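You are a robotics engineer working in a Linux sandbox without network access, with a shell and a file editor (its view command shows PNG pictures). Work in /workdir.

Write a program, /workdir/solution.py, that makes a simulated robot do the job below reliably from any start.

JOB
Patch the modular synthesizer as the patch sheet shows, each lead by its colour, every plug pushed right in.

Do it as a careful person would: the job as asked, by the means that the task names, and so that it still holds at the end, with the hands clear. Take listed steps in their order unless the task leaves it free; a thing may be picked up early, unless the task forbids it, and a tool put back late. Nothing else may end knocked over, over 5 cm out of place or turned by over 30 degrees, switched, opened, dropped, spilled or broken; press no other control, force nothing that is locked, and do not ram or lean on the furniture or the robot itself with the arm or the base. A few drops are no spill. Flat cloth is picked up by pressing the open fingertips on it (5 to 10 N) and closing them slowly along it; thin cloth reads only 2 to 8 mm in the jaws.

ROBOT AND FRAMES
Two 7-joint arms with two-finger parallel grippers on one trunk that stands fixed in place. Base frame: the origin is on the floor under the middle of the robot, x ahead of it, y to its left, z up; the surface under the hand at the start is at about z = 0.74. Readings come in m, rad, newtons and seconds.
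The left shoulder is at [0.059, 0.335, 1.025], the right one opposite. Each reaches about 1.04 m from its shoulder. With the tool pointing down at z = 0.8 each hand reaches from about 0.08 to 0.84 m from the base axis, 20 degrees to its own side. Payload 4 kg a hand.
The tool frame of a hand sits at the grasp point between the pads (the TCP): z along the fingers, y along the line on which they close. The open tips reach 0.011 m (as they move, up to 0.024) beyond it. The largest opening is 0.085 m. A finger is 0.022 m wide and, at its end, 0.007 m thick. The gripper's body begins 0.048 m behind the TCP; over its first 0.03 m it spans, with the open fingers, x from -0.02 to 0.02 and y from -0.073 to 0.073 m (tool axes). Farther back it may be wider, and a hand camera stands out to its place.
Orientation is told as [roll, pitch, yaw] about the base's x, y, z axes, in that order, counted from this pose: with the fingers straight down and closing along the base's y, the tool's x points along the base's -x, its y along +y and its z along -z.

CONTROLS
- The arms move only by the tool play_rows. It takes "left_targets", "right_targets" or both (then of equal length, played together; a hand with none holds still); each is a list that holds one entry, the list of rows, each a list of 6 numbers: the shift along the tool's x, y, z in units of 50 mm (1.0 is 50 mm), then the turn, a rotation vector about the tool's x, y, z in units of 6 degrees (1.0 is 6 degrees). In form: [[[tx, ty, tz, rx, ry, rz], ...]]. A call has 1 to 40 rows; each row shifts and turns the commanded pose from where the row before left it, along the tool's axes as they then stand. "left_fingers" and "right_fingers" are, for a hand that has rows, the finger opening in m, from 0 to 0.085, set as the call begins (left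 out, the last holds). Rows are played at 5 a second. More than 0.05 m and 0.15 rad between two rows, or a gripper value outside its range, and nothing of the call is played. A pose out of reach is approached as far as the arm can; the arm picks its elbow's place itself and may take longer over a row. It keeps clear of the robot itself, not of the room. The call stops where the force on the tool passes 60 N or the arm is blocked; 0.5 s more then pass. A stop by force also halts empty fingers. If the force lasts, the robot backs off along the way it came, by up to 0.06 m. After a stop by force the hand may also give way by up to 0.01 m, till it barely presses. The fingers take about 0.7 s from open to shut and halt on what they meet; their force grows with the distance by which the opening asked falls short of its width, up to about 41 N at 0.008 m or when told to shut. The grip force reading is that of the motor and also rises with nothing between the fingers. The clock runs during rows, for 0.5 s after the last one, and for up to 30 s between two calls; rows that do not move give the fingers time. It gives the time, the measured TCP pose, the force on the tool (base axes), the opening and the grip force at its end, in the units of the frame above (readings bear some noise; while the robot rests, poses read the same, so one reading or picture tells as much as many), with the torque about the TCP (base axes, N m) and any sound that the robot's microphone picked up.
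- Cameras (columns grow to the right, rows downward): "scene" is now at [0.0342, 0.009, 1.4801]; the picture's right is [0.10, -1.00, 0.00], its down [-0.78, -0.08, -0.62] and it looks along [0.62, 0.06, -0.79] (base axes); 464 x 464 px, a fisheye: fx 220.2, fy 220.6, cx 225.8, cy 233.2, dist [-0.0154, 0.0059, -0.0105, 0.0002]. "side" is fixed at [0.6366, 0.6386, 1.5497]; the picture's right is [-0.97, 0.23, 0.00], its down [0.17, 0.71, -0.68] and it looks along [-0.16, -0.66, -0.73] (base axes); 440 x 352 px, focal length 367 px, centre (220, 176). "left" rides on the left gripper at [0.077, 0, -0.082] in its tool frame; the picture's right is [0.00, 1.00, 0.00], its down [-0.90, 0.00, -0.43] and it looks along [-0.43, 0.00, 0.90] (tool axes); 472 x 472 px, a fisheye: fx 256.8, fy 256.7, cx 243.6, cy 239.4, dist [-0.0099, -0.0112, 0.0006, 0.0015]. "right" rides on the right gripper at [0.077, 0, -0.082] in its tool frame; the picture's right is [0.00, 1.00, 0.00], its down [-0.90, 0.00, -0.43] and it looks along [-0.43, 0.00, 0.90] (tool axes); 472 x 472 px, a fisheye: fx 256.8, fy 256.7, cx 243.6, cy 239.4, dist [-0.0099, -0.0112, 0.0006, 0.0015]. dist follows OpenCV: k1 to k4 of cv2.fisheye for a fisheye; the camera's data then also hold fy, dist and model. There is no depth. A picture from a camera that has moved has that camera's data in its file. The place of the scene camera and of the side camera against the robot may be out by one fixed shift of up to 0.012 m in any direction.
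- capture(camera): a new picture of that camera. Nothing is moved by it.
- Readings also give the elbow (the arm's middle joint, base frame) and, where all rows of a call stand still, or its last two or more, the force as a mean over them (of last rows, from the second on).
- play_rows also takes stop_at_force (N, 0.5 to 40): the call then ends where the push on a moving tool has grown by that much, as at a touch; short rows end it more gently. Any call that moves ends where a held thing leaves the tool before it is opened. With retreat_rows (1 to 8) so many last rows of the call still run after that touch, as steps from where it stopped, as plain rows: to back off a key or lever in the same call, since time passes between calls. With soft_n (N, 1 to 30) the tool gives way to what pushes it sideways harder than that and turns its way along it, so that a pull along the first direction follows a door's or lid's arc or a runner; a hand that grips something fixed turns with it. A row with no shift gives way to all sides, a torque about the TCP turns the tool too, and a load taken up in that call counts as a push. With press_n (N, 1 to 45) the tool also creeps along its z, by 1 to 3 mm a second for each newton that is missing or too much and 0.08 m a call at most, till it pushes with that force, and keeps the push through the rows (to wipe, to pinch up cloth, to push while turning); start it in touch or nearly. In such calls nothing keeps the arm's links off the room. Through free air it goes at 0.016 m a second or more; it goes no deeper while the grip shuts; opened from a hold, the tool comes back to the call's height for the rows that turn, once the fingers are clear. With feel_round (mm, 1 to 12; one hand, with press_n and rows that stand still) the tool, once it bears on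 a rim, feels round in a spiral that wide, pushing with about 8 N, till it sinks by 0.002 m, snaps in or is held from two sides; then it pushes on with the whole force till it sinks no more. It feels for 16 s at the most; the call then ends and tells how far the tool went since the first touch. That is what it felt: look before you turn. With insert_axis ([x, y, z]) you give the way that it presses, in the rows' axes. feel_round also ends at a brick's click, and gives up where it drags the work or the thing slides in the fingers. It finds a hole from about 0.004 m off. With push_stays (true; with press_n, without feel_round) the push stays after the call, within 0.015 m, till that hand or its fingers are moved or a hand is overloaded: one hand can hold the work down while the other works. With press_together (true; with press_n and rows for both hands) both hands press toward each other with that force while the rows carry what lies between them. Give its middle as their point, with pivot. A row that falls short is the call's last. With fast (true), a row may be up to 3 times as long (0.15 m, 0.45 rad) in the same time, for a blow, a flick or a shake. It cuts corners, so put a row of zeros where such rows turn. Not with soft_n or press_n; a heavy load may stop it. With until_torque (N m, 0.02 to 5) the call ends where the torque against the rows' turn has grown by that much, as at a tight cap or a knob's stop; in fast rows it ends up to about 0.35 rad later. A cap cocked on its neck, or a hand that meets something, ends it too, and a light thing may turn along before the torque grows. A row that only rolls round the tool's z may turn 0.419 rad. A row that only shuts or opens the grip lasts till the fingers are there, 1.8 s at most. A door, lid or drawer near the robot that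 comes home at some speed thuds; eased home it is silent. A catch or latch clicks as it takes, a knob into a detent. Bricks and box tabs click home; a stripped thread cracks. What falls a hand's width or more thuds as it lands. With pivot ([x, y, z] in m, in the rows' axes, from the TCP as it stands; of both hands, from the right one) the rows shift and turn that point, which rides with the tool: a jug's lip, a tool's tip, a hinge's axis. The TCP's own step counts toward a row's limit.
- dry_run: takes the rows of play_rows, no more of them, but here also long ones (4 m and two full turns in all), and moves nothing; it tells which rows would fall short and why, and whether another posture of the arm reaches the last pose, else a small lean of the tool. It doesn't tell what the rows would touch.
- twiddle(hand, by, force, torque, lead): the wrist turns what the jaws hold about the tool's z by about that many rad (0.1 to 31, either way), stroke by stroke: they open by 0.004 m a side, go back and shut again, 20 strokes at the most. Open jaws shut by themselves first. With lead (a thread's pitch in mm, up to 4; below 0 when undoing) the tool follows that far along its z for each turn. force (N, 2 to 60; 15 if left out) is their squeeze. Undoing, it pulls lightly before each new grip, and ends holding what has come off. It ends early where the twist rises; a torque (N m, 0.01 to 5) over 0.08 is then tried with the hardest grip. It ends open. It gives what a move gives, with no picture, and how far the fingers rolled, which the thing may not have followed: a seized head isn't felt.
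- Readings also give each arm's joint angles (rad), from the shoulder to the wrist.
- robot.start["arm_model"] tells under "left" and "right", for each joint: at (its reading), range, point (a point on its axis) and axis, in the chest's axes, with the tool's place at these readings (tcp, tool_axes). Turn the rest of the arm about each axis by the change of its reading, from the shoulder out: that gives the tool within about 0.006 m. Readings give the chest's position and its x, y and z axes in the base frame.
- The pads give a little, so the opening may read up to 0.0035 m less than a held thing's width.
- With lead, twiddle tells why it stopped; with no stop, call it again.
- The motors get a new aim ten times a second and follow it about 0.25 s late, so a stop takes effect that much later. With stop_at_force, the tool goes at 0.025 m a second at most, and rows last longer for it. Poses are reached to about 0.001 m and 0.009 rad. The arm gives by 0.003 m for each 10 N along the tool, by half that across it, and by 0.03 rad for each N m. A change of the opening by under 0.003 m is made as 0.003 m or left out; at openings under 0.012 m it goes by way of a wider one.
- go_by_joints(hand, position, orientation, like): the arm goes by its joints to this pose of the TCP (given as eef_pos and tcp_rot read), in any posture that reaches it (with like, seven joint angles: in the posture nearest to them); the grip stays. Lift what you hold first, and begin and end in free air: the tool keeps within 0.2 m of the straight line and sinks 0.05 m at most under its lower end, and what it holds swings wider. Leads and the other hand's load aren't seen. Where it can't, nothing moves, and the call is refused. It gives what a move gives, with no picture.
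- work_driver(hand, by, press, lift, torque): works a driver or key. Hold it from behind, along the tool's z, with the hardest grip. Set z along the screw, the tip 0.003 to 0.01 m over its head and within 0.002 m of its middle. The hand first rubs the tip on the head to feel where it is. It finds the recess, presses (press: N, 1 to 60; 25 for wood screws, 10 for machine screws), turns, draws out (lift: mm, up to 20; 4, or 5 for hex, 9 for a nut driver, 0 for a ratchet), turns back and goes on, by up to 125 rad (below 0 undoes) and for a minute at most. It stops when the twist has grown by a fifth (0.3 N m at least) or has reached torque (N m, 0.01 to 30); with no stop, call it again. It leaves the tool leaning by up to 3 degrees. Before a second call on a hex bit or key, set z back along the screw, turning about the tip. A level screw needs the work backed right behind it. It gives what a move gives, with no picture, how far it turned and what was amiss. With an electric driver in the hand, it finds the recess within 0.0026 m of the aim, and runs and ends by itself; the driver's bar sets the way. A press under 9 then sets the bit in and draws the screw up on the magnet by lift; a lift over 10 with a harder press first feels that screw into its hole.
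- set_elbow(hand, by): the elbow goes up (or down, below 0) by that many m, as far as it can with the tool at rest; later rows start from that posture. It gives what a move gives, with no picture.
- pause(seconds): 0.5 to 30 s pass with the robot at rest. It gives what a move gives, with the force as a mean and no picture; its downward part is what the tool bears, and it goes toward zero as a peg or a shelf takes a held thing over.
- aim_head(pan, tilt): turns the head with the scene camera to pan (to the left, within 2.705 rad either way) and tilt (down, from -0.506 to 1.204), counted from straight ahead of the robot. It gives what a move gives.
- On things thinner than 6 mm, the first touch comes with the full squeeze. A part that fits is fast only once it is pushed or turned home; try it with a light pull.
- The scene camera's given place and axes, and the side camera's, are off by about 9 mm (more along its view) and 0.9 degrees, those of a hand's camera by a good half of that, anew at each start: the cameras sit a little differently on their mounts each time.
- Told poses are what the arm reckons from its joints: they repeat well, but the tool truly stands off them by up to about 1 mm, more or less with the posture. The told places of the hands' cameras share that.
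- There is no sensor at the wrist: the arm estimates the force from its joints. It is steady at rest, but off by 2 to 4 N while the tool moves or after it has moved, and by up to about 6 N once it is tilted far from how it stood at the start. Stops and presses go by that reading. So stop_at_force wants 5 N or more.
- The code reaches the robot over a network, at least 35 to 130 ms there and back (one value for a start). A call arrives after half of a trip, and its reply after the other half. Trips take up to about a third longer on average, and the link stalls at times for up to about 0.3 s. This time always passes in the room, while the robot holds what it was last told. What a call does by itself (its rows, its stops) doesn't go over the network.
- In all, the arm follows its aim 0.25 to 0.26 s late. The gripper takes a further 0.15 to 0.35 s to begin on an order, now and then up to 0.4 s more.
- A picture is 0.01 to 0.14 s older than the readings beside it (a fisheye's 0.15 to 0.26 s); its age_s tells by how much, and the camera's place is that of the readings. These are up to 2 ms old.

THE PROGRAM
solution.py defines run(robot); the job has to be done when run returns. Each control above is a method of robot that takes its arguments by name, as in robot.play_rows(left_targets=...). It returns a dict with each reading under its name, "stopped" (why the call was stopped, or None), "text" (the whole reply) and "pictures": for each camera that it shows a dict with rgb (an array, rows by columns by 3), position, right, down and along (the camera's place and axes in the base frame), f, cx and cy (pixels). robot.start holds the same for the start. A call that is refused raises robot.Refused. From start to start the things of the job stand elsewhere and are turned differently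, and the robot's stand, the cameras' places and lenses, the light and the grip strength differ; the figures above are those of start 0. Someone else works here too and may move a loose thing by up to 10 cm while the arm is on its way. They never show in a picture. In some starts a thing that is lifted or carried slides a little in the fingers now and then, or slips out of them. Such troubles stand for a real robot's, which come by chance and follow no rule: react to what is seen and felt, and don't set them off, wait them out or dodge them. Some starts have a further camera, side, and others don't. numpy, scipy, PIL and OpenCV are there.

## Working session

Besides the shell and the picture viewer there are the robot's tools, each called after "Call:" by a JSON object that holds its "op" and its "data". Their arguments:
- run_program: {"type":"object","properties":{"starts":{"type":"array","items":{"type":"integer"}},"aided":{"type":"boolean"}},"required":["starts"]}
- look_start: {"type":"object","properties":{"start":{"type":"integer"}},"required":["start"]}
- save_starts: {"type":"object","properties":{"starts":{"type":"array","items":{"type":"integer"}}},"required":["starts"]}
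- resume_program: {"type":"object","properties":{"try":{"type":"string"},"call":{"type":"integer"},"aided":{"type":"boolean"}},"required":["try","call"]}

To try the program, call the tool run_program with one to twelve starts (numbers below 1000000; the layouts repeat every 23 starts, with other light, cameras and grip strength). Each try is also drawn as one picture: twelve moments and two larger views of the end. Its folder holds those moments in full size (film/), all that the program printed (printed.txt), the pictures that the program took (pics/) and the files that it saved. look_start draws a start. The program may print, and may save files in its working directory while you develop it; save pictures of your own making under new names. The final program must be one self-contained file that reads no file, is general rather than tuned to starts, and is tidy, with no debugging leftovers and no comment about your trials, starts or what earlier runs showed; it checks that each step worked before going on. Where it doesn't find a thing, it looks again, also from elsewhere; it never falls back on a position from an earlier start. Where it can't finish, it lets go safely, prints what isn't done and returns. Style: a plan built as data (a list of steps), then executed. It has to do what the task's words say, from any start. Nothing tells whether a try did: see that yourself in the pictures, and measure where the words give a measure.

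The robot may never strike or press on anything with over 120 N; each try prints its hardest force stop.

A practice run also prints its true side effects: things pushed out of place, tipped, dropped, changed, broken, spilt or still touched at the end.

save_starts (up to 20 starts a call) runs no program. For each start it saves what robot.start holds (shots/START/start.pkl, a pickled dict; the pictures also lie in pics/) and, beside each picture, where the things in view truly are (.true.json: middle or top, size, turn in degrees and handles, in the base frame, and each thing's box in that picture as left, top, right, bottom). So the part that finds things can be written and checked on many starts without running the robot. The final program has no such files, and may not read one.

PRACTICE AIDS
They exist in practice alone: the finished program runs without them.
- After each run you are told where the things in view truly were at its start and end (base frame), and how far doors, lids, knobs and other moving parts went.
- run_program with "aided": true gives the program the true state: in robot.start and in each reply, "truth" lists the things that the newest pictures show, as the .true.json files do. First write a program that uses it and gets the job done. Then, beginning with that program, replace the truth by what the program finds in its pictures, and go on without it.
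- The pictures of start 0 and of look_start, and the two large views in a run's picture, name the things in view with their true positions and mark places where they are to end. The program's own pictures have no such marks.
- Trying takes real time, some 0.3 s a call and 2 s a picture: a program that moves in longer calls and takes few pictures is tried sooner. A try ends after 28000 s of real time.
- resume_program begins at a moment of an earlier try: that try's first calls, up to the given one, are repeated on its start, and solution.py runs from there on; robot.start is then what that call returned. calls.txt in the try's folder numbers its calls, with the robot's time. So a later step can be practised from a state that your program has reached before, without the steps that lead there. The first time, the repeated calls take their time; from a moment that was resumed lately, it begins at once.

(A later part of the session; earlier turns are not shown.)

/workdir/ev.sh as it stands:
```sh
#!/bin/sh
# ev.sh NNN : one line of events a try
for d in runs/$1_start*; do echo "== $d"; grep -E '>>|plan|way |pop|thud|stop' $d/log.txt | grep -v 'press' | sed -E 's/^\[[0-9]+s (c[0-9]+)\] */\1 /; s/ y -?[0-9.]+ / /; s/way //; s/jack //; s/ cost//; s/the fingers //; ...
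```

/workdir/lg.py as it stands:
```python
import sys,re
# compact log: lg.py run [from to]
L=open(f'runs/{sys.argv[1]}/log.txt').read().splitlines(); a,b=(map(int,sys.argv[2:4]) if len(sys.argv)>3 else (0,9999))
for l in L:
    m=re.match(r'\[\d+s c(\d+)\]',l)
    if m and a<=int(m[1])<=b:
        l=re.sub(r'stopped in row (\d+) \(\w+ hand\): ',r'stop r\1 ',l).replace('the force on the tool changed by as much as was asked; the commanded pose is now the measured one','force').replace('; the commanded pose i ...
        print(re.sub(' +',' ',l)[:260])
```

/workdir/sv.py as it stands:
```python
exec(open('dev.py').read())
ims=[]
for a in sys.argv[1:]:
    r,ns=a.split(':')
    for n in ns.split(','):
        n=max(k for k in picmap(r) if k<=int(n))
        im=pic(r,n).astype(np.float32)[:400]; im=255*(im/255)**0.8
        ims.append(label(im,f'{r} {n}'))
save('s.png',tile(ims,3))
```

View /workdir/v/s.png

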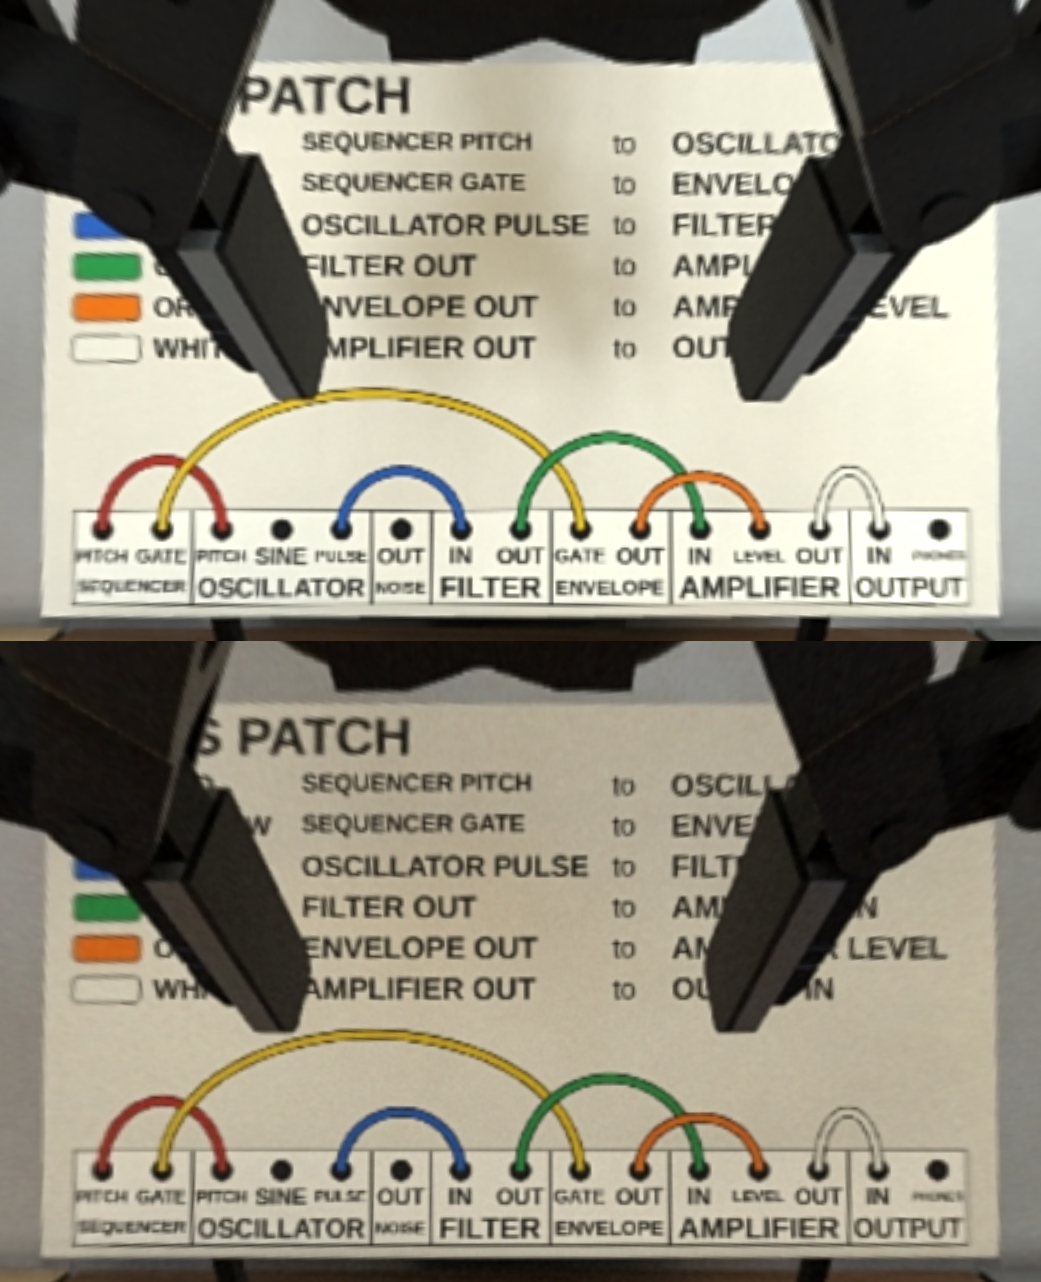

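```bash
cd /workdir; python lg.py 030_start25 140 156 | cut -c1-200; python lg.py 030_start30 154 196 | cut -c1-170 | grep -v settled; python sv.py 030_start25:142,146,172 030_start25:239,243 030_start30:166
```

```text
[283s c141] find green [137, 139, 141] (-49.6,239.8,5.8) y-27.5 p-3.0 ov 0.86 | (-74.5,191.6,5.8) y-27.8 p-4.3 ov 0.85 TRUE (-50.4,240.4,6.0) y-27 t0 | (-75.5,192.5,6.0) y-27 t0
[283s c141] settled (-49.6,239.8,6.0) y-27.5 p0.0 crossed
[283s c141] settled (-74.5,191.6,6.0) y-27.8 p0.0 crossed
[283s c141] lane green -0.32 -0.24 cost 7.3 opening 0.0021
[290s c145] find green [145] (-51.0,240.3,6.0) y-26.6 p-0.4 ov 0.83 | (-76.2,191.9,6.0) y153.6 p-0.0 ov 0.71 TRUE (-50.4,240.4,6.0) y-27 t0 | (-75.5,192.5,6.0) y-27 t0
[290s c145] aim due (-49.6,239.8,6.0) y-27.5 p0.0 shift [0. 0. 0.]
[290s c145] pick left green lean 22.0 cost 0.1 q [-0.6 0.9 -0.7 1.7 -2.4 -0.4 0.1]
[294s c147] gripped 0.012 tool err [0.1 0.6 0.9]
[297s c148] way green jack 7 y 0.0 lift [-0.1 -0.08] cost 3.3
[314s c150] play {'heard': 'thud'} (-159.1,263.8,493.5) y0.1 p-0.1 [-3 -1 -1] TRUE (-160.7,263.5,493.0) y-0 t0 | (-215.7,237.6,165.0) y0 t69
[315s c151] hoisted (-159.0,264.1,498.8) y0.1 p-0.1 q [-0.8 0.3 -1. 1.1 -2.9 -1.6 -0.1] 0.012
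[328s c155] share green 1.0 TRUE (-51.1,0.3,139.0) y-0 t0 | (-88.8,-102.1,12.0) y-89 t26
[311s c159] find green [155, 157, 159] (-100.4,-90.3,7.3) y-48.2 p-0.8 ov 0.87 TRUE (-13.3,-0.1,108.0) y-0 t0 | (-99.6,-90.2,8.0) y-47 t0
[325s c163] find green [163] (-100.4,-90.8,6.0) y-47.4 p-0.2 ov 0.84 TRUE (-13.3,-0.1,108.0) y-0 t0 | (-99.6,-90.2,8.0) y-47 t0
[325s c163] aim due (-100.4,-90.3,6.0) y-48.2 p0.0 shift [0. 0. 0.]
[325s c163] pick left green lean 22.0 cost 0.4 q [ 0.1 1. -0.8 1.6 -2. -0.6 -0.5]
[328s c165] gripped 0.0168 tool err [0.4 0. 0.6]
[333s c168] share green 1.0 TRUE (-13.3,-0.1,108.0) y-0 t0 | (-48.4,-90.1,140.0) y1 t0
[339s c171] play press (-18.0,-90.2,106.9) y-0.4 p0.5 [-18 6 3] TRUE (-13.3,-0.1,108.0) y-0 t0 | (-17.4,-90.1,107.0) y2 t-2
[341s c172] play press (-9.2,-90.1,105.5) y-0.0 p-4.9 [-11 4 1] TRUE (-13.3,-0.1,108.0) y-0 t0 | (-15.4,-90.1,108.0) y-0 t-1
[343s c173] play press (-9.5,-89.9,107.0) y0.1 p5.4 [-20 6 2] TRUE (-13.3,-0.1,108.0) y-0 t0 | (-15.4,-90.1,109.0) y-0 t3
[346s c174] play press (-9.1,-89.7,104.5) y0.0 p-8.8 [-26 8 4] TRUE (-13.3,-0.1,108.0) y-0 t0 | (-15.4,-90.1,107.0) y-0 t-3
[349s c175] play press (-9.4,-89.8,106.8) y0.0 p10.6 [-21 7 1] TRUE (-13.3,-0.1,108.0) y-0 t0 | (-15.4,-90.1,109.0) y-0 t3
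[352s c176] play press (-8.8,-89.9,102.6) y-0.2 p-13.6 [-29 9 7] TRUE (-13.3,-0.1,108.0) y-0 t0 | (-15.4,-90.1,107.0) y-0 t-3
[354s c177] >> the green plug does not go into its jack
[368s c184] find green [184] (-106.0,-92.8,6.0) y-51.8 p-0.0 ov 0.87 TRUE (-13.3,-0.1,108.0) y-0 t0 | (-105.5,-92.1,8.0) y-50 t0
[374s c190] find green [186, 188, 190] (-106.5,-92.4,7.7) y-52.1 p-3.4 ov 0.82 TRUE (-13.3,-0.1,108.0) y-0 t0 | (-105.5,-92.1,8.0) y-50 t0
[384s c194] find green [194] (-106.4,-92.8,6.0) y-51.2 p-0.3 ov 0.82 TRUE (-13.3,-0.1,108.0) y-0 t0 | (-105.5,-92.1,8.0) y-50 t0
[384s c194] aim due (-106.5,-92.4,6.0) y-52.1 p0.0 shift [0. 0. 0.]
[384s c194] pick left green lean 22.0 cost 1.4 q [ 0. 1.1 -0.9 1.6 -2. -0.6 -0.4]
[388s c196] gripped 0.0165 tool err [-0.3 -0.3 -0.5]
```

View /workdir/v/s.png

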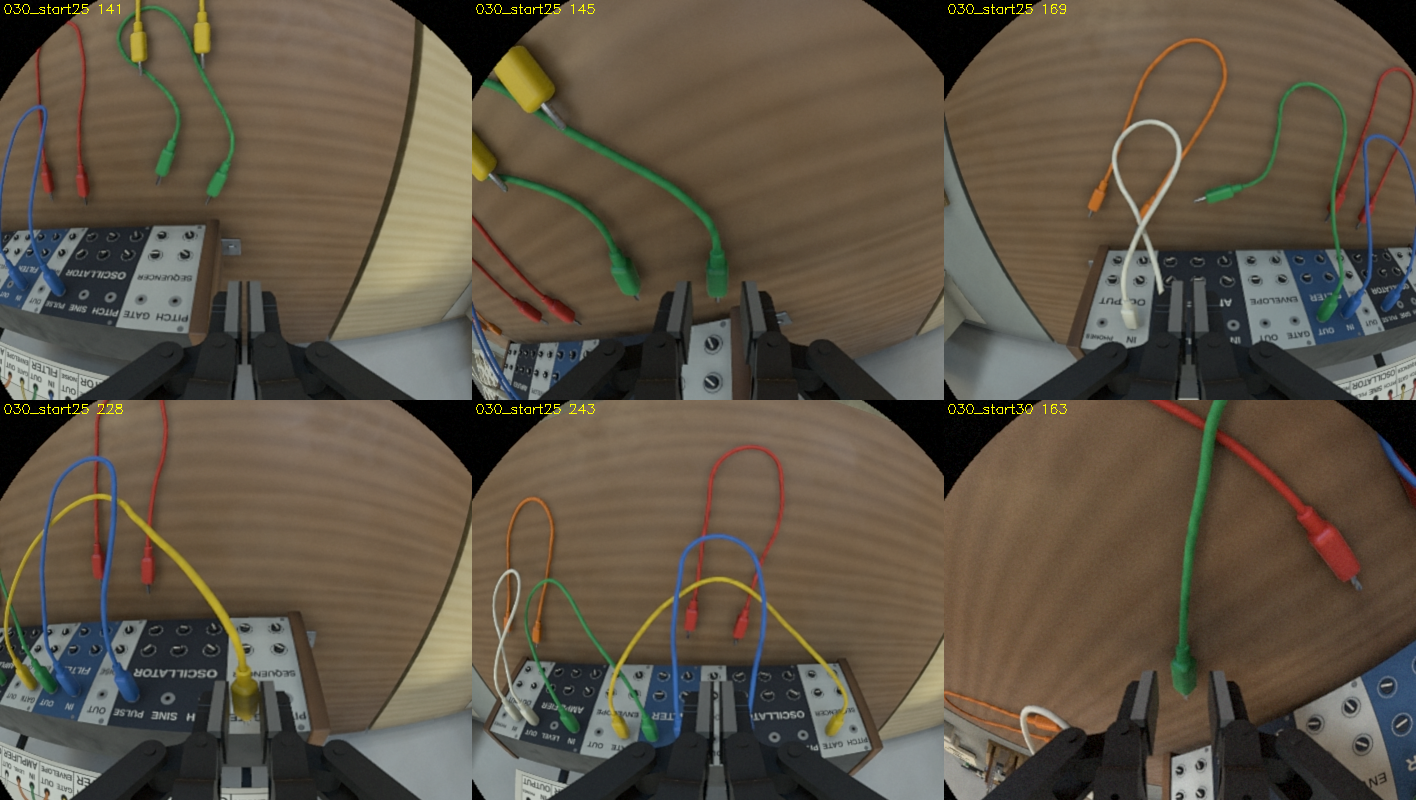

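Call:
{"op": "run_program", "data": {"starts": [33,34,36,37,40,41,42,45], "aided": true}}

```text
start 33: the program ran to its end; ended at 1530 s after 821 calls; force stops 0; side effects: none; picture: runs/031_start33/film.png
truly, at the start (base frame, m): yellow patch lead middle [0.616, 0.313, 0.743]; yellow patch plug middle [0.706, 0.377, 0.746], turned -69.0 degrees; yellow patch plug middle [0.726, 0.327, 0.746], turned -69.0 degrees; green patch lead middle [0.516, 0.209, 0.743]; green patch plug middle [0.624, 0.234, 0.746], turned -91.0 degrees; green patch plug middle [0.622, 0.18, 0.746], turned -91.0 degrees; red patch lead middle [0.557, 0.044, 0.743]; red patch plug middle [0.651, 0.103, 0.746], turned -72.0 degrees; red patch plug middle [0.668, 0.052, 0.746], turned -72.0 degrees; white patch lead middle [0.51, -0.073, 0.743]; white patch plug middle [0.597, -0.005, 0.746], turned -66.0 degrees; white patch plug middle [0.619, -0.054, 0.746], turned -66.0 degrees; blue patch lead middle [0.53, -0.156, 0.743]; blue patch plug middle [0.632, -0.113, 0.746], turned -81.0 degrees; blue patch plug middle [0.64, -0.166, 0.746], turned -81.0 degrees; orange patch lead middle [0.588, -0.277, 0.743]
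truly, at the end (base frame, m): yellow patch lead middle [0.622, 0.095, 0.825]; yellow patch plug middle [0.69, 0.2, 0.848], turned -89.0 degrees; yellow patch plug middle [0.69, -0.009, 0.848], turned 90.0 degrees; green patch lead middle [0.61, -0.025, 0.806]; green patch plug middle [0.69, -0.069, 0.848], turned -91.0 degrees; green patch plug middle [0.69, 0.02, 0.848], turned -90.0 degrees; red patch lead middle [0.616, 0.213, 0.816]; red patch plug middle [0.69, 0.17, 0.848], turned 90.0 degrees; red patch plug middle [0.69, 0.23, 0.848], turned 95.0 degrees; white patch lead middle [0.593, -0.15, 0.818]; white patch plug middle [0.69, -0.16, 0.848], turned -90.0 degrees; white patch plug middle [0.69, -0.13, 0.848], turned -89.0 degrees; blue patch lead middle [0.601, 0.081, 0.803]; blue patch plug middle [0.69, 0.05, 0.848], turned -90.0 degrees; blue patch plug middle [0.69, 0.11, 0.848], turned -90.0 degrees; orange patch lead middle [0.602, -0.071, 0.8]
seated 12 real 3570

start 34: the program ran to its end; ended at 788 s after 397 calls; force stops 0; side effects: none; picture: runs/031_start34/film.png
truly, at the start (base frame, m): yellow patch lead middle [0.521, 0.367, 0.743]; yellow patch plug middle [0.597, 0.448, 0.746], turned -57.0 degrees; yellow patch plug middle [0.626, 0.403, 0.746], turned -57.0 degrees; green patch lead middle [0.493, 0.278, 0.744]; green patch plug middle [0.582, 0.35, 0.746], turned -65.0 degrees; green patch plug middle [0.599, 0.297, 0.746], turned -63.0 degrees; red patch lead middle [0.478, 0.203, 0.744]; red patch plug middle [0.588, 0.217, 0.746], turned -96.0 degrees; red patch plug middle [0.582, 0.163, 0.746], turned -96.0 degrees; white patch lead middle [0.493, 0.048, 0.743]; white patch plug middle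 [0.599, 0.068, 0.746], turned -87.0 degrees; white patch plug middle [0.602, 0.014, 0.746], turned -87.0 degrees; blue patch lead middle [0.418, -0.005, 0.743]; blue patch plug middle [0.529, 0.004, 0.746], turned -99.0 degrees; blue patch plug middle [0.52, -0.049, 0.746], turned -99.0 degrees; orange patch lead middle [0.528, -0.121, 0.743]
truly, at the end (base frame, m): yellow patch lead middle [0.575, 0.193, 0.826]; yellow patch plug middle [0.64, 0.3, 0.848], turned -90.0 degrees; yellow patch plug middle [0.64, 0.091, 0.848], turned -98.0 degrees; green patch lead middle [0.542, 0.074, 0.817]; green patch plug middle [0.64, 0.03, 0.848], turned 90.0 degrees; green patch plug middle [0.64, 0.12, 0.848], turned 90.0 degrees; red patch lead middle [0.548, 0.291, 0.803]; red patch plug middle [0.64, 0.33, 0.848], turned -89.0 degrees; red patch plug middle [0.64, 0.27, 0.848], turned -90.0 degrees; white patch lead middle [0.538, -0.046, 0.836]; white patch plug middle [0.64, -0.03, 0.848], turned 83.0 degrees; white patch plug middle [0.64, -0.06, 0.848], turned 104.0 degrees; blue patch lead middle [0.551, 0.182, 0.8]; blue patch plug middle [0.64, 0.21, 0.848], turned -90.0 degrees; blue patch plug middle [0.64, 0.15, 0.848], turned -90.0 degrees; orange patch lead middle [0.551, 0.036, 0.81]
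seated 12 real 1803

start 36: the program ran to its end; ended at 731 s after 387 calls; force stops 0; side effects: none; picture: runs/031_start36/film.png
truly, at the start (base frame, m): yellow patch lead middle [0.572, 0.316, 0.743]; yellow patch plug middle [0.682, 0.328, 0.746], turned -98.0 degrees; yellow patch plug middle [0.674, 0.274, 0.746], turned -98.0 degrees; green patch lead middle [0.533, 0.2, 0.743]; green patch plug middle [0.643, 0.212, 0.746], turned -97.0 degrees; green patch plug middle [0.636, 0.159, 0.746], turned -97.0 degrees; red patch lead middle [0.497, 0.09, 0.745]; red patch plug middle [0.609, 0.079, 0.746], turned -105.0 degrees; red patch plug middle [0.592, 0.039, 0.746], turned -107.0 degrees; white patch lead middle [0.56, 0.053, 0.743]; white patch plug middle [0.666, 0.021, 0.746], turned -121.0 degrees; white patch plug middle [0.638, -0.025, 0.746], turned -120.0 degrees; blue patch lead middle [0.561, -0.103, 0.743]; blue patch plug middle [0.672, -0.11, 0.746], turned -108.0 degrees; blue patch plug middle [0.655, -0.161, 0.746], turned -108.0 degrees; orange patch lead middle [0.588, -0.32, 0.743]
truly, at the end (base frame, m): yellow patch lead middle [0.615, 0.094, 0.837]; yellow patch plug middle [0.69, -0.01, 0.848], turned -90.0 degrees; yellow patch plug middle [0.69, 0.2, 0.848], turned -90.0 degrees; green patch lead middle [0.599, -0.022, 0.808]; green patch plug middle [0.69, -0.07, 0.848], turned 90.0 degrees; green patch plug middle [0.69, 0.021, 0.848], turned 89.0 degrees; red patch lead middle [0.6, 0.197, 0.801]; red patch plug middle [0.69, 0.23, 0.848], turned -90.0 degrees; red patch plug middle [0.69, 0.17, 0.848], turned -90.0 degrees; white patch lead middle [0.591, -0.136, 0.818]; white patch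 plug middle [0.69, -0.13, 0.848], turned -90.0 degrees; white patch plug middle [0.69, -0.16, 0.848], turned -90.0 degrees; blue patch lead middle [0.61, 0.093, 0.802]; blue patch plug middle [0.69, 0.11, 0.848], turned -89.0 degrees; blue patch plug middle [0.69, 0.05, 0.848], turned -90.0 degrees; orange patch lead middle [0.595, -0.07, 0.819]
seated 12 real 1693

start 37: the program ran to its end; ended at 689 s after 367 calls; force stops 0; side effects: none; picture: runs/031_start37/film.png
truly, at the start (base frame, m): yellow patch lead middle [0.435, 0.246, 0.742]; yellow patch plug middle [0.546, 0.256, 0.746], turned -99.0 degrees; yellow patch plug middle [0.538, 0.203, 0.746], turned -99.0 degrees; green patch lead middle [0.542, 0.157, 0.746]; green patch plug middle [0.614, 0.239, 0.746], turned -55.0 degrees; green patch plug middle [0.645, 0.195, 0.746], turned -55.0 degrees; red patch lead middle [0.556, 0.048, 0.743]; red patch plug middle [0.654, 0.101, 0.746], turned -75.0 degrees; red patch plug middle [0.667, 0.049, 0.746], turned -77.0 degrees; white patch lead middle [0.498, -0.016, 0.744]; white patch plug middle [0.606, -0.032, 0.746], turned -112.0 degrees; white patch plug middle [0.588, -0.082, 0.746], turned -113.0 degrees; blue patch lead middle [0.469, -0.159, 0.743]; blue patch plug middle [0.576, -0.128, 0.746], turned -88.0 degrees; blue patch plug middle [0.578, -0.182, 0.746], turned -88.0 degrees; orange patch lead middle [0.546, -0.256, 0.743]
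truly, at the end (base frame, m): yellow patch lead middle [0.613, 0.088, 0.813]; yellow patch plug middle [0.69, 0.2, 0.848], turned -79.0 degrees; yellow patch plug middle [0.69, -0.009, 0.848], turned -91.0 degrees; green patch lead middle [0.599, -0.025, 0.806]; green patch plug middle [0.69, 0.02, 0.848], turned -90.0 degrees; green patch plug middle [0.69, -0.07, 0.848], turned -89.0 degrees; red patch lead middle [0.62, 0.163, 0.812]; red patch plug middle [0.69, 0.17, 0.848], turned 90.0 degrees; red patch plug middle [0.69, 0.23, 0.848], turned 90.0 degrees; white patch lead middle [0.598, -0.144, 0.81]; white patch plug middle [0.689, -0.16, 0.848], turned -90.0 degrees; white patch plug middle [0.69, -0.13, 0.848], turned -90.0 degrees; blue patch lead middle [0.593, 0.087, 0.814]; blue patch plug middle [0.69, 0.05, 0.848], turned -90.0 degrees; blue patch plug middle [0.689, 0.11, 0.848], turned -89.0 degrees; orange patch lead middle [0.595, -0.067, 0.818]
seated 12 real 1666

start 40: the program ran to its end; ended at 618 s after 352 calls; force stops 0; side effects: none; picture: runs/031_start40/film.png
truly, at the start (base frame, m): yellow patch lead middle [0.513, 0.385, 0.743]; yellow patch plug middle [0.623, 0.366, 0.746], turned -114.0 degrees; yellow patch plug middle [0.601, 0.316, 0.746], turned -114.0 degrees; green patch lead middle [0.531, 0.16, 0.743]; green patch plug middle [0.628, 0.215, 0.746], turned -74.0 degrees; green patch plug middle [0.642, 0.163, 0.746], turned -74.0 degrees; red patch lead middle [0.534, 0.028, 0.743]; red patch plug middle [0.625, 0.092, 0.746], turned -69.0 degrees; red patch plug middle [0.645, 0.042, 0.746], turned -69.0 degrees; white patch lead middle [0.487, -0.089, 0.743]; white patch plug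 middle [0.599, -0.032, 0.746], turned -70.0 degrees; white patch plug middle [0.579, -0.09, 0.746], turned -64.0 degrees; blue patch lead middle [0.518, -0.153, 0.744]; blue patch plug middle [0.623, -0.128, 0.746], turned -89.0 degrees; blue patch plug middle [0.629, -0.177, 0.746], turned -92.0 degrees; orange patch lead middle [0.633, -0.378, 0.743]
truly, at the end (base frame, m): yellow patch lead middle [0.618, 0.094, 0.83]; yellow patch plug middle [0.69, -0.01, 0.848], turned -90.0 degrees; yellow patch plug middle [0.69, 0.2, 0.848], turned -90.0 degrees; green patch lead middle [0.601, -0.026, 0.817]; green patch plug middle [0.69, -0.07, 0.848], turned -90.0 degrees; green patch plug middle [0.69, 0.02, 0.848], turned -90.0 degrees; red patch lead middle [0.587, 0.205, 0.827]; red patch plug middle [0.69, 0.23, 0.848], turned -90.0 degrees; red patch plug middle [0.69, 0.17, 0.848], turned -90.0 degrees; white patch lead middle [0.59, -0.147, 0.816]; white patch plug middle [0.69, -0.13, 0.848], turned -90.0 degrees; white patch plug middle [0.69, -0.16, 0.848], turned -89.0 degrees; blue patch lead middle [0.604, 0.079, 0.806]; blue patch plug middle [0.69, 0.05, 0.848], turned -90.0 degrees; blue patch plug middle [0.69, 0.11, 0.848], turned -90.0 degrees; orange patch lead middle [0.596, -0.071, 0.818]
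seated 12 real 1376

start 41: the program ran to its end; ended at 691 s after 379 calls; force stops 0; side effects: none; picture: runs/031_start41/film.png
truly, at the start (base frame, m): yellow patch lead middle [0.517, 0.342, 0.743]; yellow patch plug middle [0.628, 0.338, 0.746], turned -106.0 degrees; yellow patch plug middle [0.612, 0.286, 0.746], turned -106.0 degrees; green patch lead middle [0.547, 0.172, 0.743]; green patch plug middle [0.655, 0.199, 0.746], turned -90.0 degrees; green patch plug middle [0.655, 0.145, 0.746], turned -90.0 degrees; red patch lead middle [0.54, 0.097, 0.743]; red patch plug middle [0.651, 0.103, 0.746], turned -101.0 degrees; red patch plug middle [0.641, 0.05, 0.746], turned -101.0 degrees; white patch lead middle [0.561, -0.059, 0.743]; white patch plug middle [0.655, 0.0, 0.746], turned -72.0 degrees; white patch plug middle [0.672, -0.051, 0.746], turned -72.0 degrees; blue patch lead middle [0.511, -0.169, 0.743]; blue patch plug middle [0.619, -0.14, 0.746], turned -89.0 degrees; blue patch plug middle [0.62, -0.194, 0.746], turned -89.0 degrees; orange patch lead middle [0.594, -0.314, 0.743]
truly, at the end (base frame, m): yellow patch lead middle [0.615, 0.095, 0.834]; yellow patch plug middle [0.69, -0.01, 0.848], turned -90.0 degrees; yellow patch plug middle [0.69, 0.2, 0.848], turned -90.0 degrees; green patch lead middle [0.601, -0.017, 0.82]; green patch plug middle [0.69, -0.07, 0.848], turned -90.0 degrees; green patch plug middle [0.69, 0.02, 0.848], turned -90.0 degrees; red patch lead middle [0.597, 0.199, 0.805]; red patch plug middle [0.69, 0.23, 0.848], turned -90.0 degrees; red patch plug middle [0.69, 0.17, 0.848], turned -90.0 degrees; white patch lead middle [0.593, -0.144, 0.814]; white patch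 plug middle [0.69, -0.16, 0.848], turned 29.0 degrees; white patch plug middle [0.69, -0.13, 0.848], turned 90.0 degrees; blue patch lead middle [0.596, 0.084, 0.816]; blue patch plug middle [0.69, 0.05, 0.848], turned -90.0 degrees; blue patch plug middle [0.69, 0.11, 0.848], turned -90.0 degrees; orange patch lead middle [0.595, -0.066, 0.818]
seated 12 real 1580

start 42: the program ran to its end; ended at 762 s after 406 calls; force stops 0; side effects: none; picture: runs/031_start42/film.png
truly, at the start (base frame, m): yellow patch lead middle [0.495, 0.474, 0.743]; yellow patch plug middle [0.599, 0.435, 0.746], turned -125.0 degrees; yellow patch plug middle [0.568, 0.39, 0.746], turned -125.0 degrees; green patch lead middle [0.483, 0.236, 0.743]; green patch plug middle [0.591, 0.296, 0.746], turned -64.0 degrees; green patch plug middle [0.58, 0.228, 0.746], turned -71.0 degrees; red patch lead middle [0.524, 0.148, 0.743]; red patch plug middle [0.628, 0.171, 0.746], turned -92.0 degrees; red patch plug middle [0.635, 0.119, 0.746], turned -92.0 degrees; white patch lead middle [0.56, 0.085, 0.743]; white patch plug middle [0.675, 0.075, 0.746], turned -124.0 degrees; white patch plug middle [0.645, 0.03, 0.746], turned -124.0 degrees; blue patch lead middle [0.436, -0.031, 0.742]; blue patch plug middle [0.541, 0.008, 0.746], turned -84.0 degrees; blue patch plug middle [0.546, -0.046, 0.746], turned -84.0 degrees; orange patch lead middle [0.542, -0.211, 0.743]
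truly, at the end (base frame, m): yellow patch lead middle [0.615, 0.196, 0.833]; yellow patch plug middle [0.69, 0.091, 0.848], turned -92.0 degrees; yellow patch plug middle [0.69, 0.3, 0.848], turned -90.0 degrees; green patch lead middle [0.595, 0.074, 0.813]; green patch plug middle [0.69, 0.12, 0.848], turned -91.0 degrees; green patch plug middle [0.69, 0.03, 0.848], turned 90.0 degrees; red patch lead middle [0.6, 0.302, 0.809]; red patch plug middle [0.69, 0.27, 0.848], turned -61.0 degrees; red patch plug middle [0.69, 0.33, 0.848], turned -90.0 degrees; white patch lead middle [0.609, -0.084, 0.815]; white patch plug middle [0.69, -0.03, 0.848], turned -90.0 degrees; white patch plug middle [0.69, -0.06, 0.848], turned -90.0 degrees; blue patch lead middle [0.597, 0.181, 0.815]; blue patch plug middle [0.69, 0.15, 0.848], turned -90.0 degrees; blue patch plug middle [0.69, 0.21, 0.848], turned -90.0 degrees; orange patch lead middle [0.595, 0.033, 0.819]
seated 12 real 1859

start 45: the program ran to its end; ended at 668 s after 396 calls; force stops 0; side effects: none; picture: runs/031_start45/film.png
truly, at the start (base frame, m): yellow patch lead middle [0.561, 0.383, 0.743]; yellow patch plug middle [0.671, 0.394, 0.746], turned -98.0 degrees; yellow patch plug middle [0.663, 0.341, 0.746], turned -98.0 degrees; green patch lead middle [0.558, 0.232, 0.743]; green patch plug middle [0.66, 0.274, 0.746], turned -82.0 degrees; green patch plug middle [0.668, 0.221, 0.746], turned -82.0 degrees; red patch lead middle [0.462, 0.117, 0.743]; red patch plug middle [0.568, 0.149, 0.746], turned -87.0 degrees; red patch plug middle [0.571, 0.095, 0.746], turned -87.0 degrees; white patch lead middle [0.498, -0.006, 0.743]; white patch plug middle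 [0.598, 0.042, 0.746], turned -78.0 degrees; white patch plug middle [0.609, -0.011, 0.746], turned -78.0 degrees; blue patch lead middle [0.546, -0.096, 0.743]; blue patch plug middle [0.653, -0.065, 0.746], turned -88.0 degrees; blue patch plug middle [0.655, -0.119, 0.746], turned -88.0 degrees; orange patch lead middle [0.615, -0.206, 0.743]
truly, at the end (base frame, m): yellow patch lead middle [0.617, 0.144, 0.834]; yellow patch plug middle [0.69, 0.04, 0.848], turned -90.0 degrees; yellow patch plug middle [0.69, 0.25, 0.848], turned -90.0 degrees; green patch lead middle [0.599, 0.029, 0.822]; green patch plug middle [0.69, -0.02, 0.848], turned -90.0 degrees; green patch plug middle [0.69, 0.07, 0.848], turned -90.0 degrees; red patch lead middle [0.591, 0.252, 0.814]; red patch plug middle [0.69, 0.28, 0.848], turned -90.0 degrees; red patch plug middle [0.69, 0.22, 0.848], turned -90.0 degrees; white patch lead middle [0.592, -0.095, 0.819]; white patch plug middle [0.69, -0.11, 0.848], turned -90.0 degrees; white patch plug middle [0.69, -0.08, 0.848], turned -90.0 degrees; blue patch lead middle [0.596, 0.133, 0.817]; blue patch plug middle [0.69, 0.101, 0.848], turned -91.0 degrees; blue patch plug middle [0.69, 0.16, 0.848], turned -90.0 degrees; orange patch lead middle [0.598, -0.016, 0.813]
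seated 12 real 1365
```

```bash
cd /workdir; ./ev.sh 031
```

```text
== runs/031_start33
c27 plan blue white green yellow red orange None;c40 blue 6 direct [-0.0535 -0.18  ] 2.1;c85 white 12 direct [-0.0981 -0.026 ] 0.0;c131 green 7 direct [-0.0712  0.21  ] 1.2;c180 yellow 1 direct [0.0318 0.3044] 2.0;c225 >> tow red;c237 >> missed the red lead;c249 >> tow red;c294 red 2 direct [-0.117   0.2798] 0.4;c321 >> the red plug does not go into its jack;c351 red 2 lift [-0.1   0.26] 5.6;c372 >> the red plug does not go into its jack;c377 >> tow red;c413 red 2 direct [-0.1694  0.2563] 7.7;c431 >> lay anew red;c437 {'heard': 'pop'} (-48.8,150.0,107.6) yaw 0.3 pitch -0.1 [1 0 0]    TRU;c437 red 0 lift [-0.1   0.32] 9.0;c493 >> the red plug does not go into its jack;c529 >> the red plug does not go into its jack;c567 >> the red plug does not go into its jack;c572 >> lay anew red;c578 {'heard': 'pop'} (-48.4,210.6,107.9) yaw 0.3 pitch 0.2 [ 2  2 -1]    T;c578 red 0 lift [-0.1   0.29] 7.1;c609 >> closed to 3.1 mm, not on the red plug;c619 >> lay anew red;c625 {'heard': 'pop'} (-48.9,209.6,108.5) yaw -0.3 pitch -0.2 [ 2  0 -1]   ;c625 red 2 lift [-0.1   0.29] 7.2;c672 >> the red plug does not go into its jack;c690 orange 11 direct [-0.0153 -0.33  ] 1.0;c722 >> the orange plug does not go into its jack;c745 orange 9 direct [-0.0711 -0.27  ] 1.5;c783 plan red None;c821 >> all leads are patched;
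== runs/031_start34
c27 plan red blue yellow orange green white None;c40 red 0 lift [-0.1   0.07] 2.0;c89 blue 4 lift [-0.1   0.01] 3.3;c90 {'heard': 'thud'} (-165.1,-106.2,340.0) yaw -0.0 pitch -0.2 [ 0  0 -2] ;c139 yellow 1 lift [-0.1   0.29] 3.4;c192 orange 11 direct [-0.0391 -0.3176] 0.0;c231 >> tow green;c266 green 7 direct [-0.0914 -0.1862] 3.2;c316 >> tow white;c351 white 12 direct [-0.1339 -0.2615] 0.0;c397 >> all leads are patched;
== runs/031_start36
c27 plan red blue green yellow orange white None;c40 red 0 lift [-0.1  0.1] 2.6;c90 blue 6 lift [-0.1  -0.11] 3.0;c134 >> tow green;c169 green 7 direct [-0.0707 -0.1484] 0.4;c217 yellow 1 direct [-0.0121  0.3075] 2.1;c266 orange 11 direct [-0.0024 -0.3037] 0.0;c305 >> tow white;c343 white 12 direct [-0.1343 -0.3209] 0.0;c387 >> all leads are patched;
== runs/031_start37
c27 plan blue white green yellow red orange None;c40 blue 6 direct [-0.1175 -0.18  ] 0.2;c89 white 12 lift [-0.1  -0.04] 3.0;c142 green 7 lift [-0.1  -0.08] 3.3;c192 yellow 8 direct [-0.1485  0.18  ] 1.9;c235 >> tow red;c273 red 0 lift [-0.1   0.32] 6.0;c324 orange 11 direct [-0.0558 -0.33  ] 0.8;c367 >> all leads are patched;
== runs/031_start40
c27 plan blue white green yellow red orange None;c40 blue 4 lift [-0.14  0.23] 2.2;c88 white 13 direct [-0.0961 -0.0531] 0.0;c135 green 7 direct [-0.0665  0.1939] 2.1;c179 yellow 1 direct [-0.0708  0.3473] 0.0;c221 >> tow red;c256 red 2 direct [-0.1387  0.2857] 3.3;c303 orange 11 direct [ 0.0398 -0.33  ] 1.1;c352 >> all leads are patched;
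== runs/031_start41
c27 plan red blue yellow green orange white None;c40 red 0 lift [-0.1   0.07] 2.0;c89 blue 6 direct [-0.0739 -0.18  ] 0.5;c137 yellow 1 direct [-0.0672  0.3183] 0.4;c176 >> tow green;c211 green 10 direct [-0.068  -0.2299] 0.7;c256 orange 11 direct [ 0.0061 -0.3055] 0.0;c295 >> tow white;c333 white 12 direct [-0.0887 -0.2674] 0.0;c379 >> all leads are patched;
== runs/031_start42
c27 plan red blue green yellow orange white None;c40 red 0 lift [-0.1   0.07] 2.4;c92 blue 6 direct [-0.1481 -0.1664] 0.0;c132 >> tow green;c167 green 7 lift [-0.1  -0.14] 3.0;c238 yellow 1 direct [-0.0957  0.3172] 0.4;c285 orange 11 direct [-0.0444 -0.303 ] 0.0;c324 >> tow white;c362 white 12 direct [-0.1386 -0.3206] 0.0;c406 >> all leads are patched;
== runs/031_start45
c29 plan red blue white yellow orange green None;c42 red 0 direct [-0.1233  0.0249] 0.0;c93 blue 6 direct [-0.0388 -0.18  ] 3.6;c117 >> closed to 0.0 mm, not on the blue plug;c157 white 12 direct [-0.0975 -0.0294] 0.0;c202 yellow 1 direct [-0.0228  0.3241] 0.4;c249 orange 11 direct [-0.0096 -0.33  ] 1.1;c287 >> tow green;c299 >> missed the green lead;c319 >> tow green;c354 green 10 direct [-0.0954 -0.2914] 1.2;c396 >> all leads are patched;
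```

```bash
cd /workdir; python lg.py 031_start33 290 735 | grep -E 'press|gripped|>>|share|pick' | sed -E 's/\[[0-9]+s //; s/play press//; s/ q \[.*//' | cut -c1-150 | head -120
```

```text
c291] pick left red lean 22.0 cost 0.4
c293] gripped 0.0136 tool err [ 0.4 -0.3 2. ]
c296] share red 1.0 TRUE (-49.5,150.2,138.0) y-0 t1 | (-28.5,170.2,128.0) y0 t14
c302]  (-28.2,143.8,106.8) y0.2 p0.3 [-15 -6 4] TRUE (-27.5,143.2,106.0) y-0 t1 | (-13.5,171.2,118.0) y0 t-37
c309]  (-35.8,148.1,112.0) y1.7 p-1.2 [-18 0 6] TRUE (-34.5,148.1,111.0) y2 t-1 | (-20.5,173.2,119.0) y0 t-9
c315]  (-36.4,148.4,112.2) y1.3 p-0.9 [-16 0 6] TRUE (-35.5,148.1,112.0) y1 t-1 | (-20.5,173.2,119.0) y0 t-8
c316]  (-34.8,147.7,108.9) y1.7 p-5.5 [-23 0 8] TRUE (-33.5,147.1,109.0) y2 t-5 | (-19.5,173.2,118.0) y0 t-13
c317]  (-36.4,147.4,114.2) y1.5 p4.7 [-22 -2 4] TRUE (-35.5,147.1,113.0) y1 t5 | (-20.5,173.2,120.0) y0 t-6
c318]  (-30.9,146.3,103.4) y1.6 p-10.3 [-25 -2 1] TRUE (-29.5,146.1,103.0) y1 t-10 | (-17.5,172.2,116.0) y0 t-22
c319]  (-36.5,146.9,114.2) y1.9 p10.1 [-22 -1 -1] TRUE (-35.5,146.1,113.0) y1 t10 | (-19.5,172.2,120.0) y0 t-9
c320]  (-28.1,145.7,101.3) y2.1 p-15.7 [-26 0 5] TRUE (-26.5,145.1,101.0) y1 t-15 | (-15.5,172.2,115.0) y0 t-25
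c321] >> the red plug does not go into its jack
c348] pick right red lean 28.0 cost 2.9
c350] gripped 0.0119 tool err [ 0.2 -0.6 0.8]
c357] share red 0.88 TRUE (-122.7,260.6,7.0) y58 t0 | (-49.8,149.7,134.0) y1 t17
c362]  (-26.0,152.9,108.6) y0.0 p0.5 [-18 -4 4] TRUE (-26.8,152.8,103.0) y-1 t21
c366]  (-21.3,154.0,107.3) y0.4 p0.5 [-14 -2 4] TRUE (-24.8,153.7,100.0) y0 t33
c367]  (-10.0,152.7,103.8) y0.3 p-4.3 [-23 -7 6] TRUE (-17.8,152.7,95.0) y0 t57
c368]  (-10.8,152.5,105.6) y0.0 p5.6 [-21 -6 4] TRUE (-19.8,152.7,97.0) y0 t67
c369]  (-9.5,152.2,102.7) y-0.0 p-9.0 [-26 -9 7] TRUE (-17.8,152.7,93.0) y0 t58
c370]  {'right hand out of reach, approached as far as the arm can': 'row 10 (row 10: joint 4 at its end (1 is at the shoulder); short by 0.0 m and 0.
c371]  (-8.8,152.0,101.5) y0.0 p-16.4 [-30 -8 9] TRUE (-16.8,152.7,91.0) y0 t60
c372] >> the red plug does not go into its jack
c377] >> tow red
c410] pick left red lean 22.0 cost 0.0
c412] gripped 0.0119 tool err [ 0.1 -0.4 -0.4]
c415] share red 1.0 TRUE (-47.5,150.2,141.0) y0 t4 | (-165.3,259.2,7.0) y-22 t0
c420]  (-21.1,150.1,107.4) y-0.2 p0.2 [-17 3 3] TRUE (-19.5,150.2,109.0) y0 t3
c421]  {'heard': 'snap'} (-15.1,150.0,105.4) y0.0 p-4.0 [-23 3 7] TRUE (-13.5,150.2,107.0) y0 t-1
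c431] >> lay anew red
c434] pick left red lean 22.0 cost 0.0
c436] gripped 0.0119 tool err [ 0.3 -0.2 0.7]
c444] share red 1.0 TRUE (-49.5,211.2,138.0) y0 t-3 | (-107.9,320.5,6.0) y-67 t0
c449]  (-20.3,209.6,107.6) y0.3 p0.6 [-18 2 4] TRUE (-19.5,210.2,107.0) y0 t-3
c450]  (-18.6,209.9,106.5) y0.1 p-4.4 [-23 1 8] TRUE (-19.5,210.2,106.0) y0 t-5
c451]  {'heard': 'snap'} (-12.4,209.8,109.1) y0.1 p5.7 [-22 4 4] TRUE (-13.5,210.2,109.0) y0 t2
c465] pick left red lean 22.0 cost 4.0
c467] gripped 0.0119 tool err [-0.2 0.4 0.9]
c470] share red 1.0 TRUE (-13.5,210.2,108.0) y0 t1 | (-43.5,151.2,140.0) y0 t-13
c475]  (-31.4,149.4,105.9) y0.1 p0.3 [-16 0 1] TRUE (-13.5,210.2,108.0) y0 t0 | (-26.5,150.2,106.0) y0 t-17
c481]  (-29.9,149.8,101.8) y-0.0 p0.3 [-17 1 -1] TRUE (-13.5,210.2,108.0) y0 t0 | (-25.5,150.2,102.0) y0 t-22
c487]  (-26.6,150.0,106.8) y0.3 p0.2 [-17 2 -1] TRUE (-13.5,210.2,108.0) y0 t0 | (-23.5,150.2,109.0) y0 t-30
c488]  (-21.8,149.7,101.4) y0.1 p-4.6 [-19 1 -4] TRUE (-13.5,210.2,108.0) y0 t0 | (-20.5,150.2,104.0) y0 t-42
c489]  (-21.1,149.6,103.2) y0.0 p5.9 [-21 1 -8] TRUE (-13.5,210.2,108.0) y0 t0 | (-21.5,150.2,106.0) y0 t-39
c490]  (-9.0,149.5,101.2) y0.2 p-9.7 [-21 0 -5] TRUE (-13.5,210.2,108.0) y0 t0 | (-12.5,150.2,103.0) y0 t-68
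c491]  (-9.5,149.4,105.8) y0.0 p11.0 [-25 2 -6] TRUE (-13.5,210.2,108.0) y0 t0 | (-14.5,150.2,107.0) y0 t-63
c492]  (-8.3,149.0,101.2) y0.2 p-14.2 [-29 3 -1] TRUE (-13.5,210.2,108.0) y0 t0 | (-13.5,149.2,102.0) y0 t-88
c493] >> the red plug does not go into its jack
c510] pick left red lean 22.0 cost 6.3
c512] gripped 0.0119 tool err [ 0.5 -0.2 0.2]
c515] share red 1.0 TRUE (-13.5,210.2,108.0) y0 t0 | (-42.5,150.2,144.0) y0 t-14
c518]  (-31.7,149.9,102.9) y-0.3 p0.3 [-19 1 -2] TRUE (-13.5,210.2,108.0) y0 t0 | (-25.5,150.2,108.0) y0 t-23
c523]  (-27.7,150.6,99.4) y-0.2 p0.5 [-16 0 -2] TRUE (-13.5,210.2,108.0) y0 t0 | (-22.5,151.2,106.0) y0 t-34
c524]  (-15.7,149.7,97.8) y-0.4 p-4.7 [-12 2 -4] TRUE (-13.5,210.2,108.0) y0 t0 | (-15.5,150.2,106.0) y0 t-59
c525]  (-9.7,149.0,101.3) y-0.2 p6.0 [-22 2 -1] TRUE (-13.5,210.2,108.0) y0 t0 | (-12.5,149.2,110.0) y0 t-68
c526]  (-8.9,148.9,98.4) y-0.3 p-8.9 [-27 3 3] TRUE (-13.5,210.2,108.0) y0 t0 | (-13.5,149.2,107.0) y0 t-80
c527]  (-9.7,148.9,102.2) y-0.1 p10.9 [-22 3 -2] TRUE (-13.5,210.2,108.0) y0 t0 | (-12.5,149.2,111.0) y0 t-67
c528]  (-8.4,148.7,97.5) y-0.2 p-13.9 [-27 2 1] TRUE (-13.5,210.2,108.0) y0 t0 | (-14.5,149.2,106.0) y0 t-88
c529] >> the red plug does not go into its jack
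c546] pick left red lean 22.0 cost 9.9
c548] gripped 0.0119 tool err [-0.1 0.1 -0.4]
c551] share red 0.88 TRUE (-13.5,210.2,108.0) y0 t0 | (-41.5,150.2,148.0) y0 t-24
c556]  (-28.1,149.4,100.8) y-0.0 p0.1 [-16 1 -4] TRUE (-13.5,210.2,108.0) y0 t0 | (-21.5,149.2,111.0) y0 t-39
c561]  (-11.0,150.1,101.7) y-0.0 p-0.0 [-10 2 -3] TRUE (-13.5,210.2,108.0) y0 t0 | (-11.5,150.2,114.0) y0 t-71
c562]  (-9.1,149.9,100.6) y0.1 p-3.9 [-22 2 -2] TRUE (-13.5,210.2,108.0) y0 t0 | (-10.5,150.2,113.0) y0 t-77
c563]  (-9.5,149.7,101.3) y0.1 p5.7 [-21 2 -2] TRUE (-13.5,210.2,108.0) y0 t0 | (-10.5,150.2,114.0) y0 t-73
c564]  (-8.9,149.7,98.6) y0.2 p-8.8 [-23 2 1] TRUE (-13.5,210.2,108.0) y0 t0 | (-12.5,150.2,111.0) y0 t-87
c565]  (-9.7,149.4,101.7) y-0.0 p11.1 [-22 0 -3] TRUE (-13.5,210.2,108.0) y0 t0 | (-10.5,150.2,114.0) y0 t-72
c566]  (-8.4,149.6,97.2) y-0.1 p-13.8 [-29 3 2] TRUE (-13.5,210.2,108.0) y0 t0 | (-14.5,150.2,109.0) y0 t-83
c567] >> the red plug does not go into its jack
c572] >> lay anew red
c575] pick left red lean 22.0 cost 0.0
c577] gripped 0.0119 tool err [-0.1 0.1 0.4]
c585] share red 1.0 TRUE (-49.5,210.2,138.0) y0 t-5 | (-104.2,280.4,8.0) y135 t0
c589]  (-21.4,209.8,106.9) y0.0 p0.2 [-16 1 0] TRUE (-20.5,210.2,106.0) y0 t-5
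c590]  (-20.3,209.8,105.9) y0.2 p-4.4 [-25 1 4] TRUE (-20.5,210.2,105.0) y0 t-7
c591]  {'heard': 'snap'} (-13.4,210.0,109.5) y0.2 p5.1 [-21 1 4] TRUE (-13.5,210.2,109.0) y0 t2
c606] pick left red lean 16.0 cost 4.8
c609] >> the fingers closed to 3.1 mm, not on the red plug
c619] >> lay anew red
c622] pick left red lean 22.0 cost 0.0
c624] gripped 0.0119 tool err [-0.5 -0. -0.3]
c632] share red 1.0 TRUE (-48.5,150.2,139.0) y0 t1 | (-118.0,271.6,10.0) y140 t-7
c637]  {'heard': 'snap'} (-14.6,149.9,107.9) y-0.0 p0.2 [-16 5 3] TRUE (-13.5,150.2,108.0) y0 t1
c651] pick left red lean 22.0 cost 6.8
c653] gripped 0.0119 tool err [ 0.8 -0. -0.4]
c656] share red 0.75 TRUE (-13.5,150.2,108.0) y0 t0 | (-45.5,210.2,148.0) y0 t-19
c660]  (-26.2,209.5,103.0) y-0.2 p0.4 [-14 0 -3] TRUE (-13.5,150.2,108.0) y0 t0 | (-24.5,210.2,113.0) y0 t-28
c666]  (-15.0,209.7,97.9) y0.1 p0.4 [-13 2 -6] TRUE (-13.5,150.2,108.0) y0 t0 | (-18.5,210.2,111.0) y0 t-51
c667]  (-9.1,209.2,97.4) y-0.1 p-3.8 [-22 2 -2] TRUE (-13.5,150.2,108.0) y0 t0 | (-15.5,210.2,110.0) y0 t-62
c668]  (-9.6,209.3,98.9) y-0.0 p6.3 [-22 2 -4] TRUE (-13.5,150.2,108.0) y0 t0 | (-15.5,209.2,113.0) y0 t-60
c669]  (-8.9,209.3,96.4) y0.1 p-8.7 [-22 1 0] TRUE (-13.5,150.2,108.0) y0 t0 | (-17.5,209.2,109.0) y0 t-75
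c670]  (-9.7,209.0,99.9) y-0.1 p11.3 [-23 1 -3] TRUE (-13.5,150.2,108.0) y0 t0 | (-15.5,209.2,114.0) y0 t-60
c671]  (-8.4,208.9,95.8) y-0.1 p-13.6 [-27 1 -1] TRUE (-13.5,150.2,108.0) y0 t0 | (-19.5,209.2,107.0) y0 t-84
c672] >> the red plug does not go into its jack
c687] pick left orange lean 28.0 cost 0.7
c689] gripped 0.0119 tool err [-0.6 -0.1 0.3]
c692] share orange 1.0 TRUE 
c695]  (-28.6,-123.0,107.2) y-0.3 p0.2 [-15 2 2] TRUE 
c700]  (-27.5,-123.1,104.6) y0.1 p0.7 [-17 5 4] TRUE 
c706]  (-27.4,-122.8,110.7) y-0.0 p0.4 [-16 2 3] TRUE 
c710]  (-25.8,-123.4,102.3) y-0.1 p0.2 [-15 3 2] TRUE 
c716]  (-18.4,-123.5,116.3) y-0.1 p0.2 [-13 2 3] TRUE 
c717]  (-9.2,-122.4,112.9) y-0.2 p-4.5 [-23 7 3] TRUE 
c718]  (-10.1,-122.6,114.6) y-0.1 p5.4 [-23 6 3] TRUE 
c719]  (-8.7,-122.8,111.8) y-0.1 p-9.5 [-25 8 3] TRUE 
c720]  (-10.2,-122.9,115.2) y-0.2 p10.7 [-23 4 3] TRUE 
c721]  (-8.0,-123.3,110.6) y-0.1 p-14.4 [-28 10 3] TRUE 
c722] >> the orange plug does not go into its jack
```

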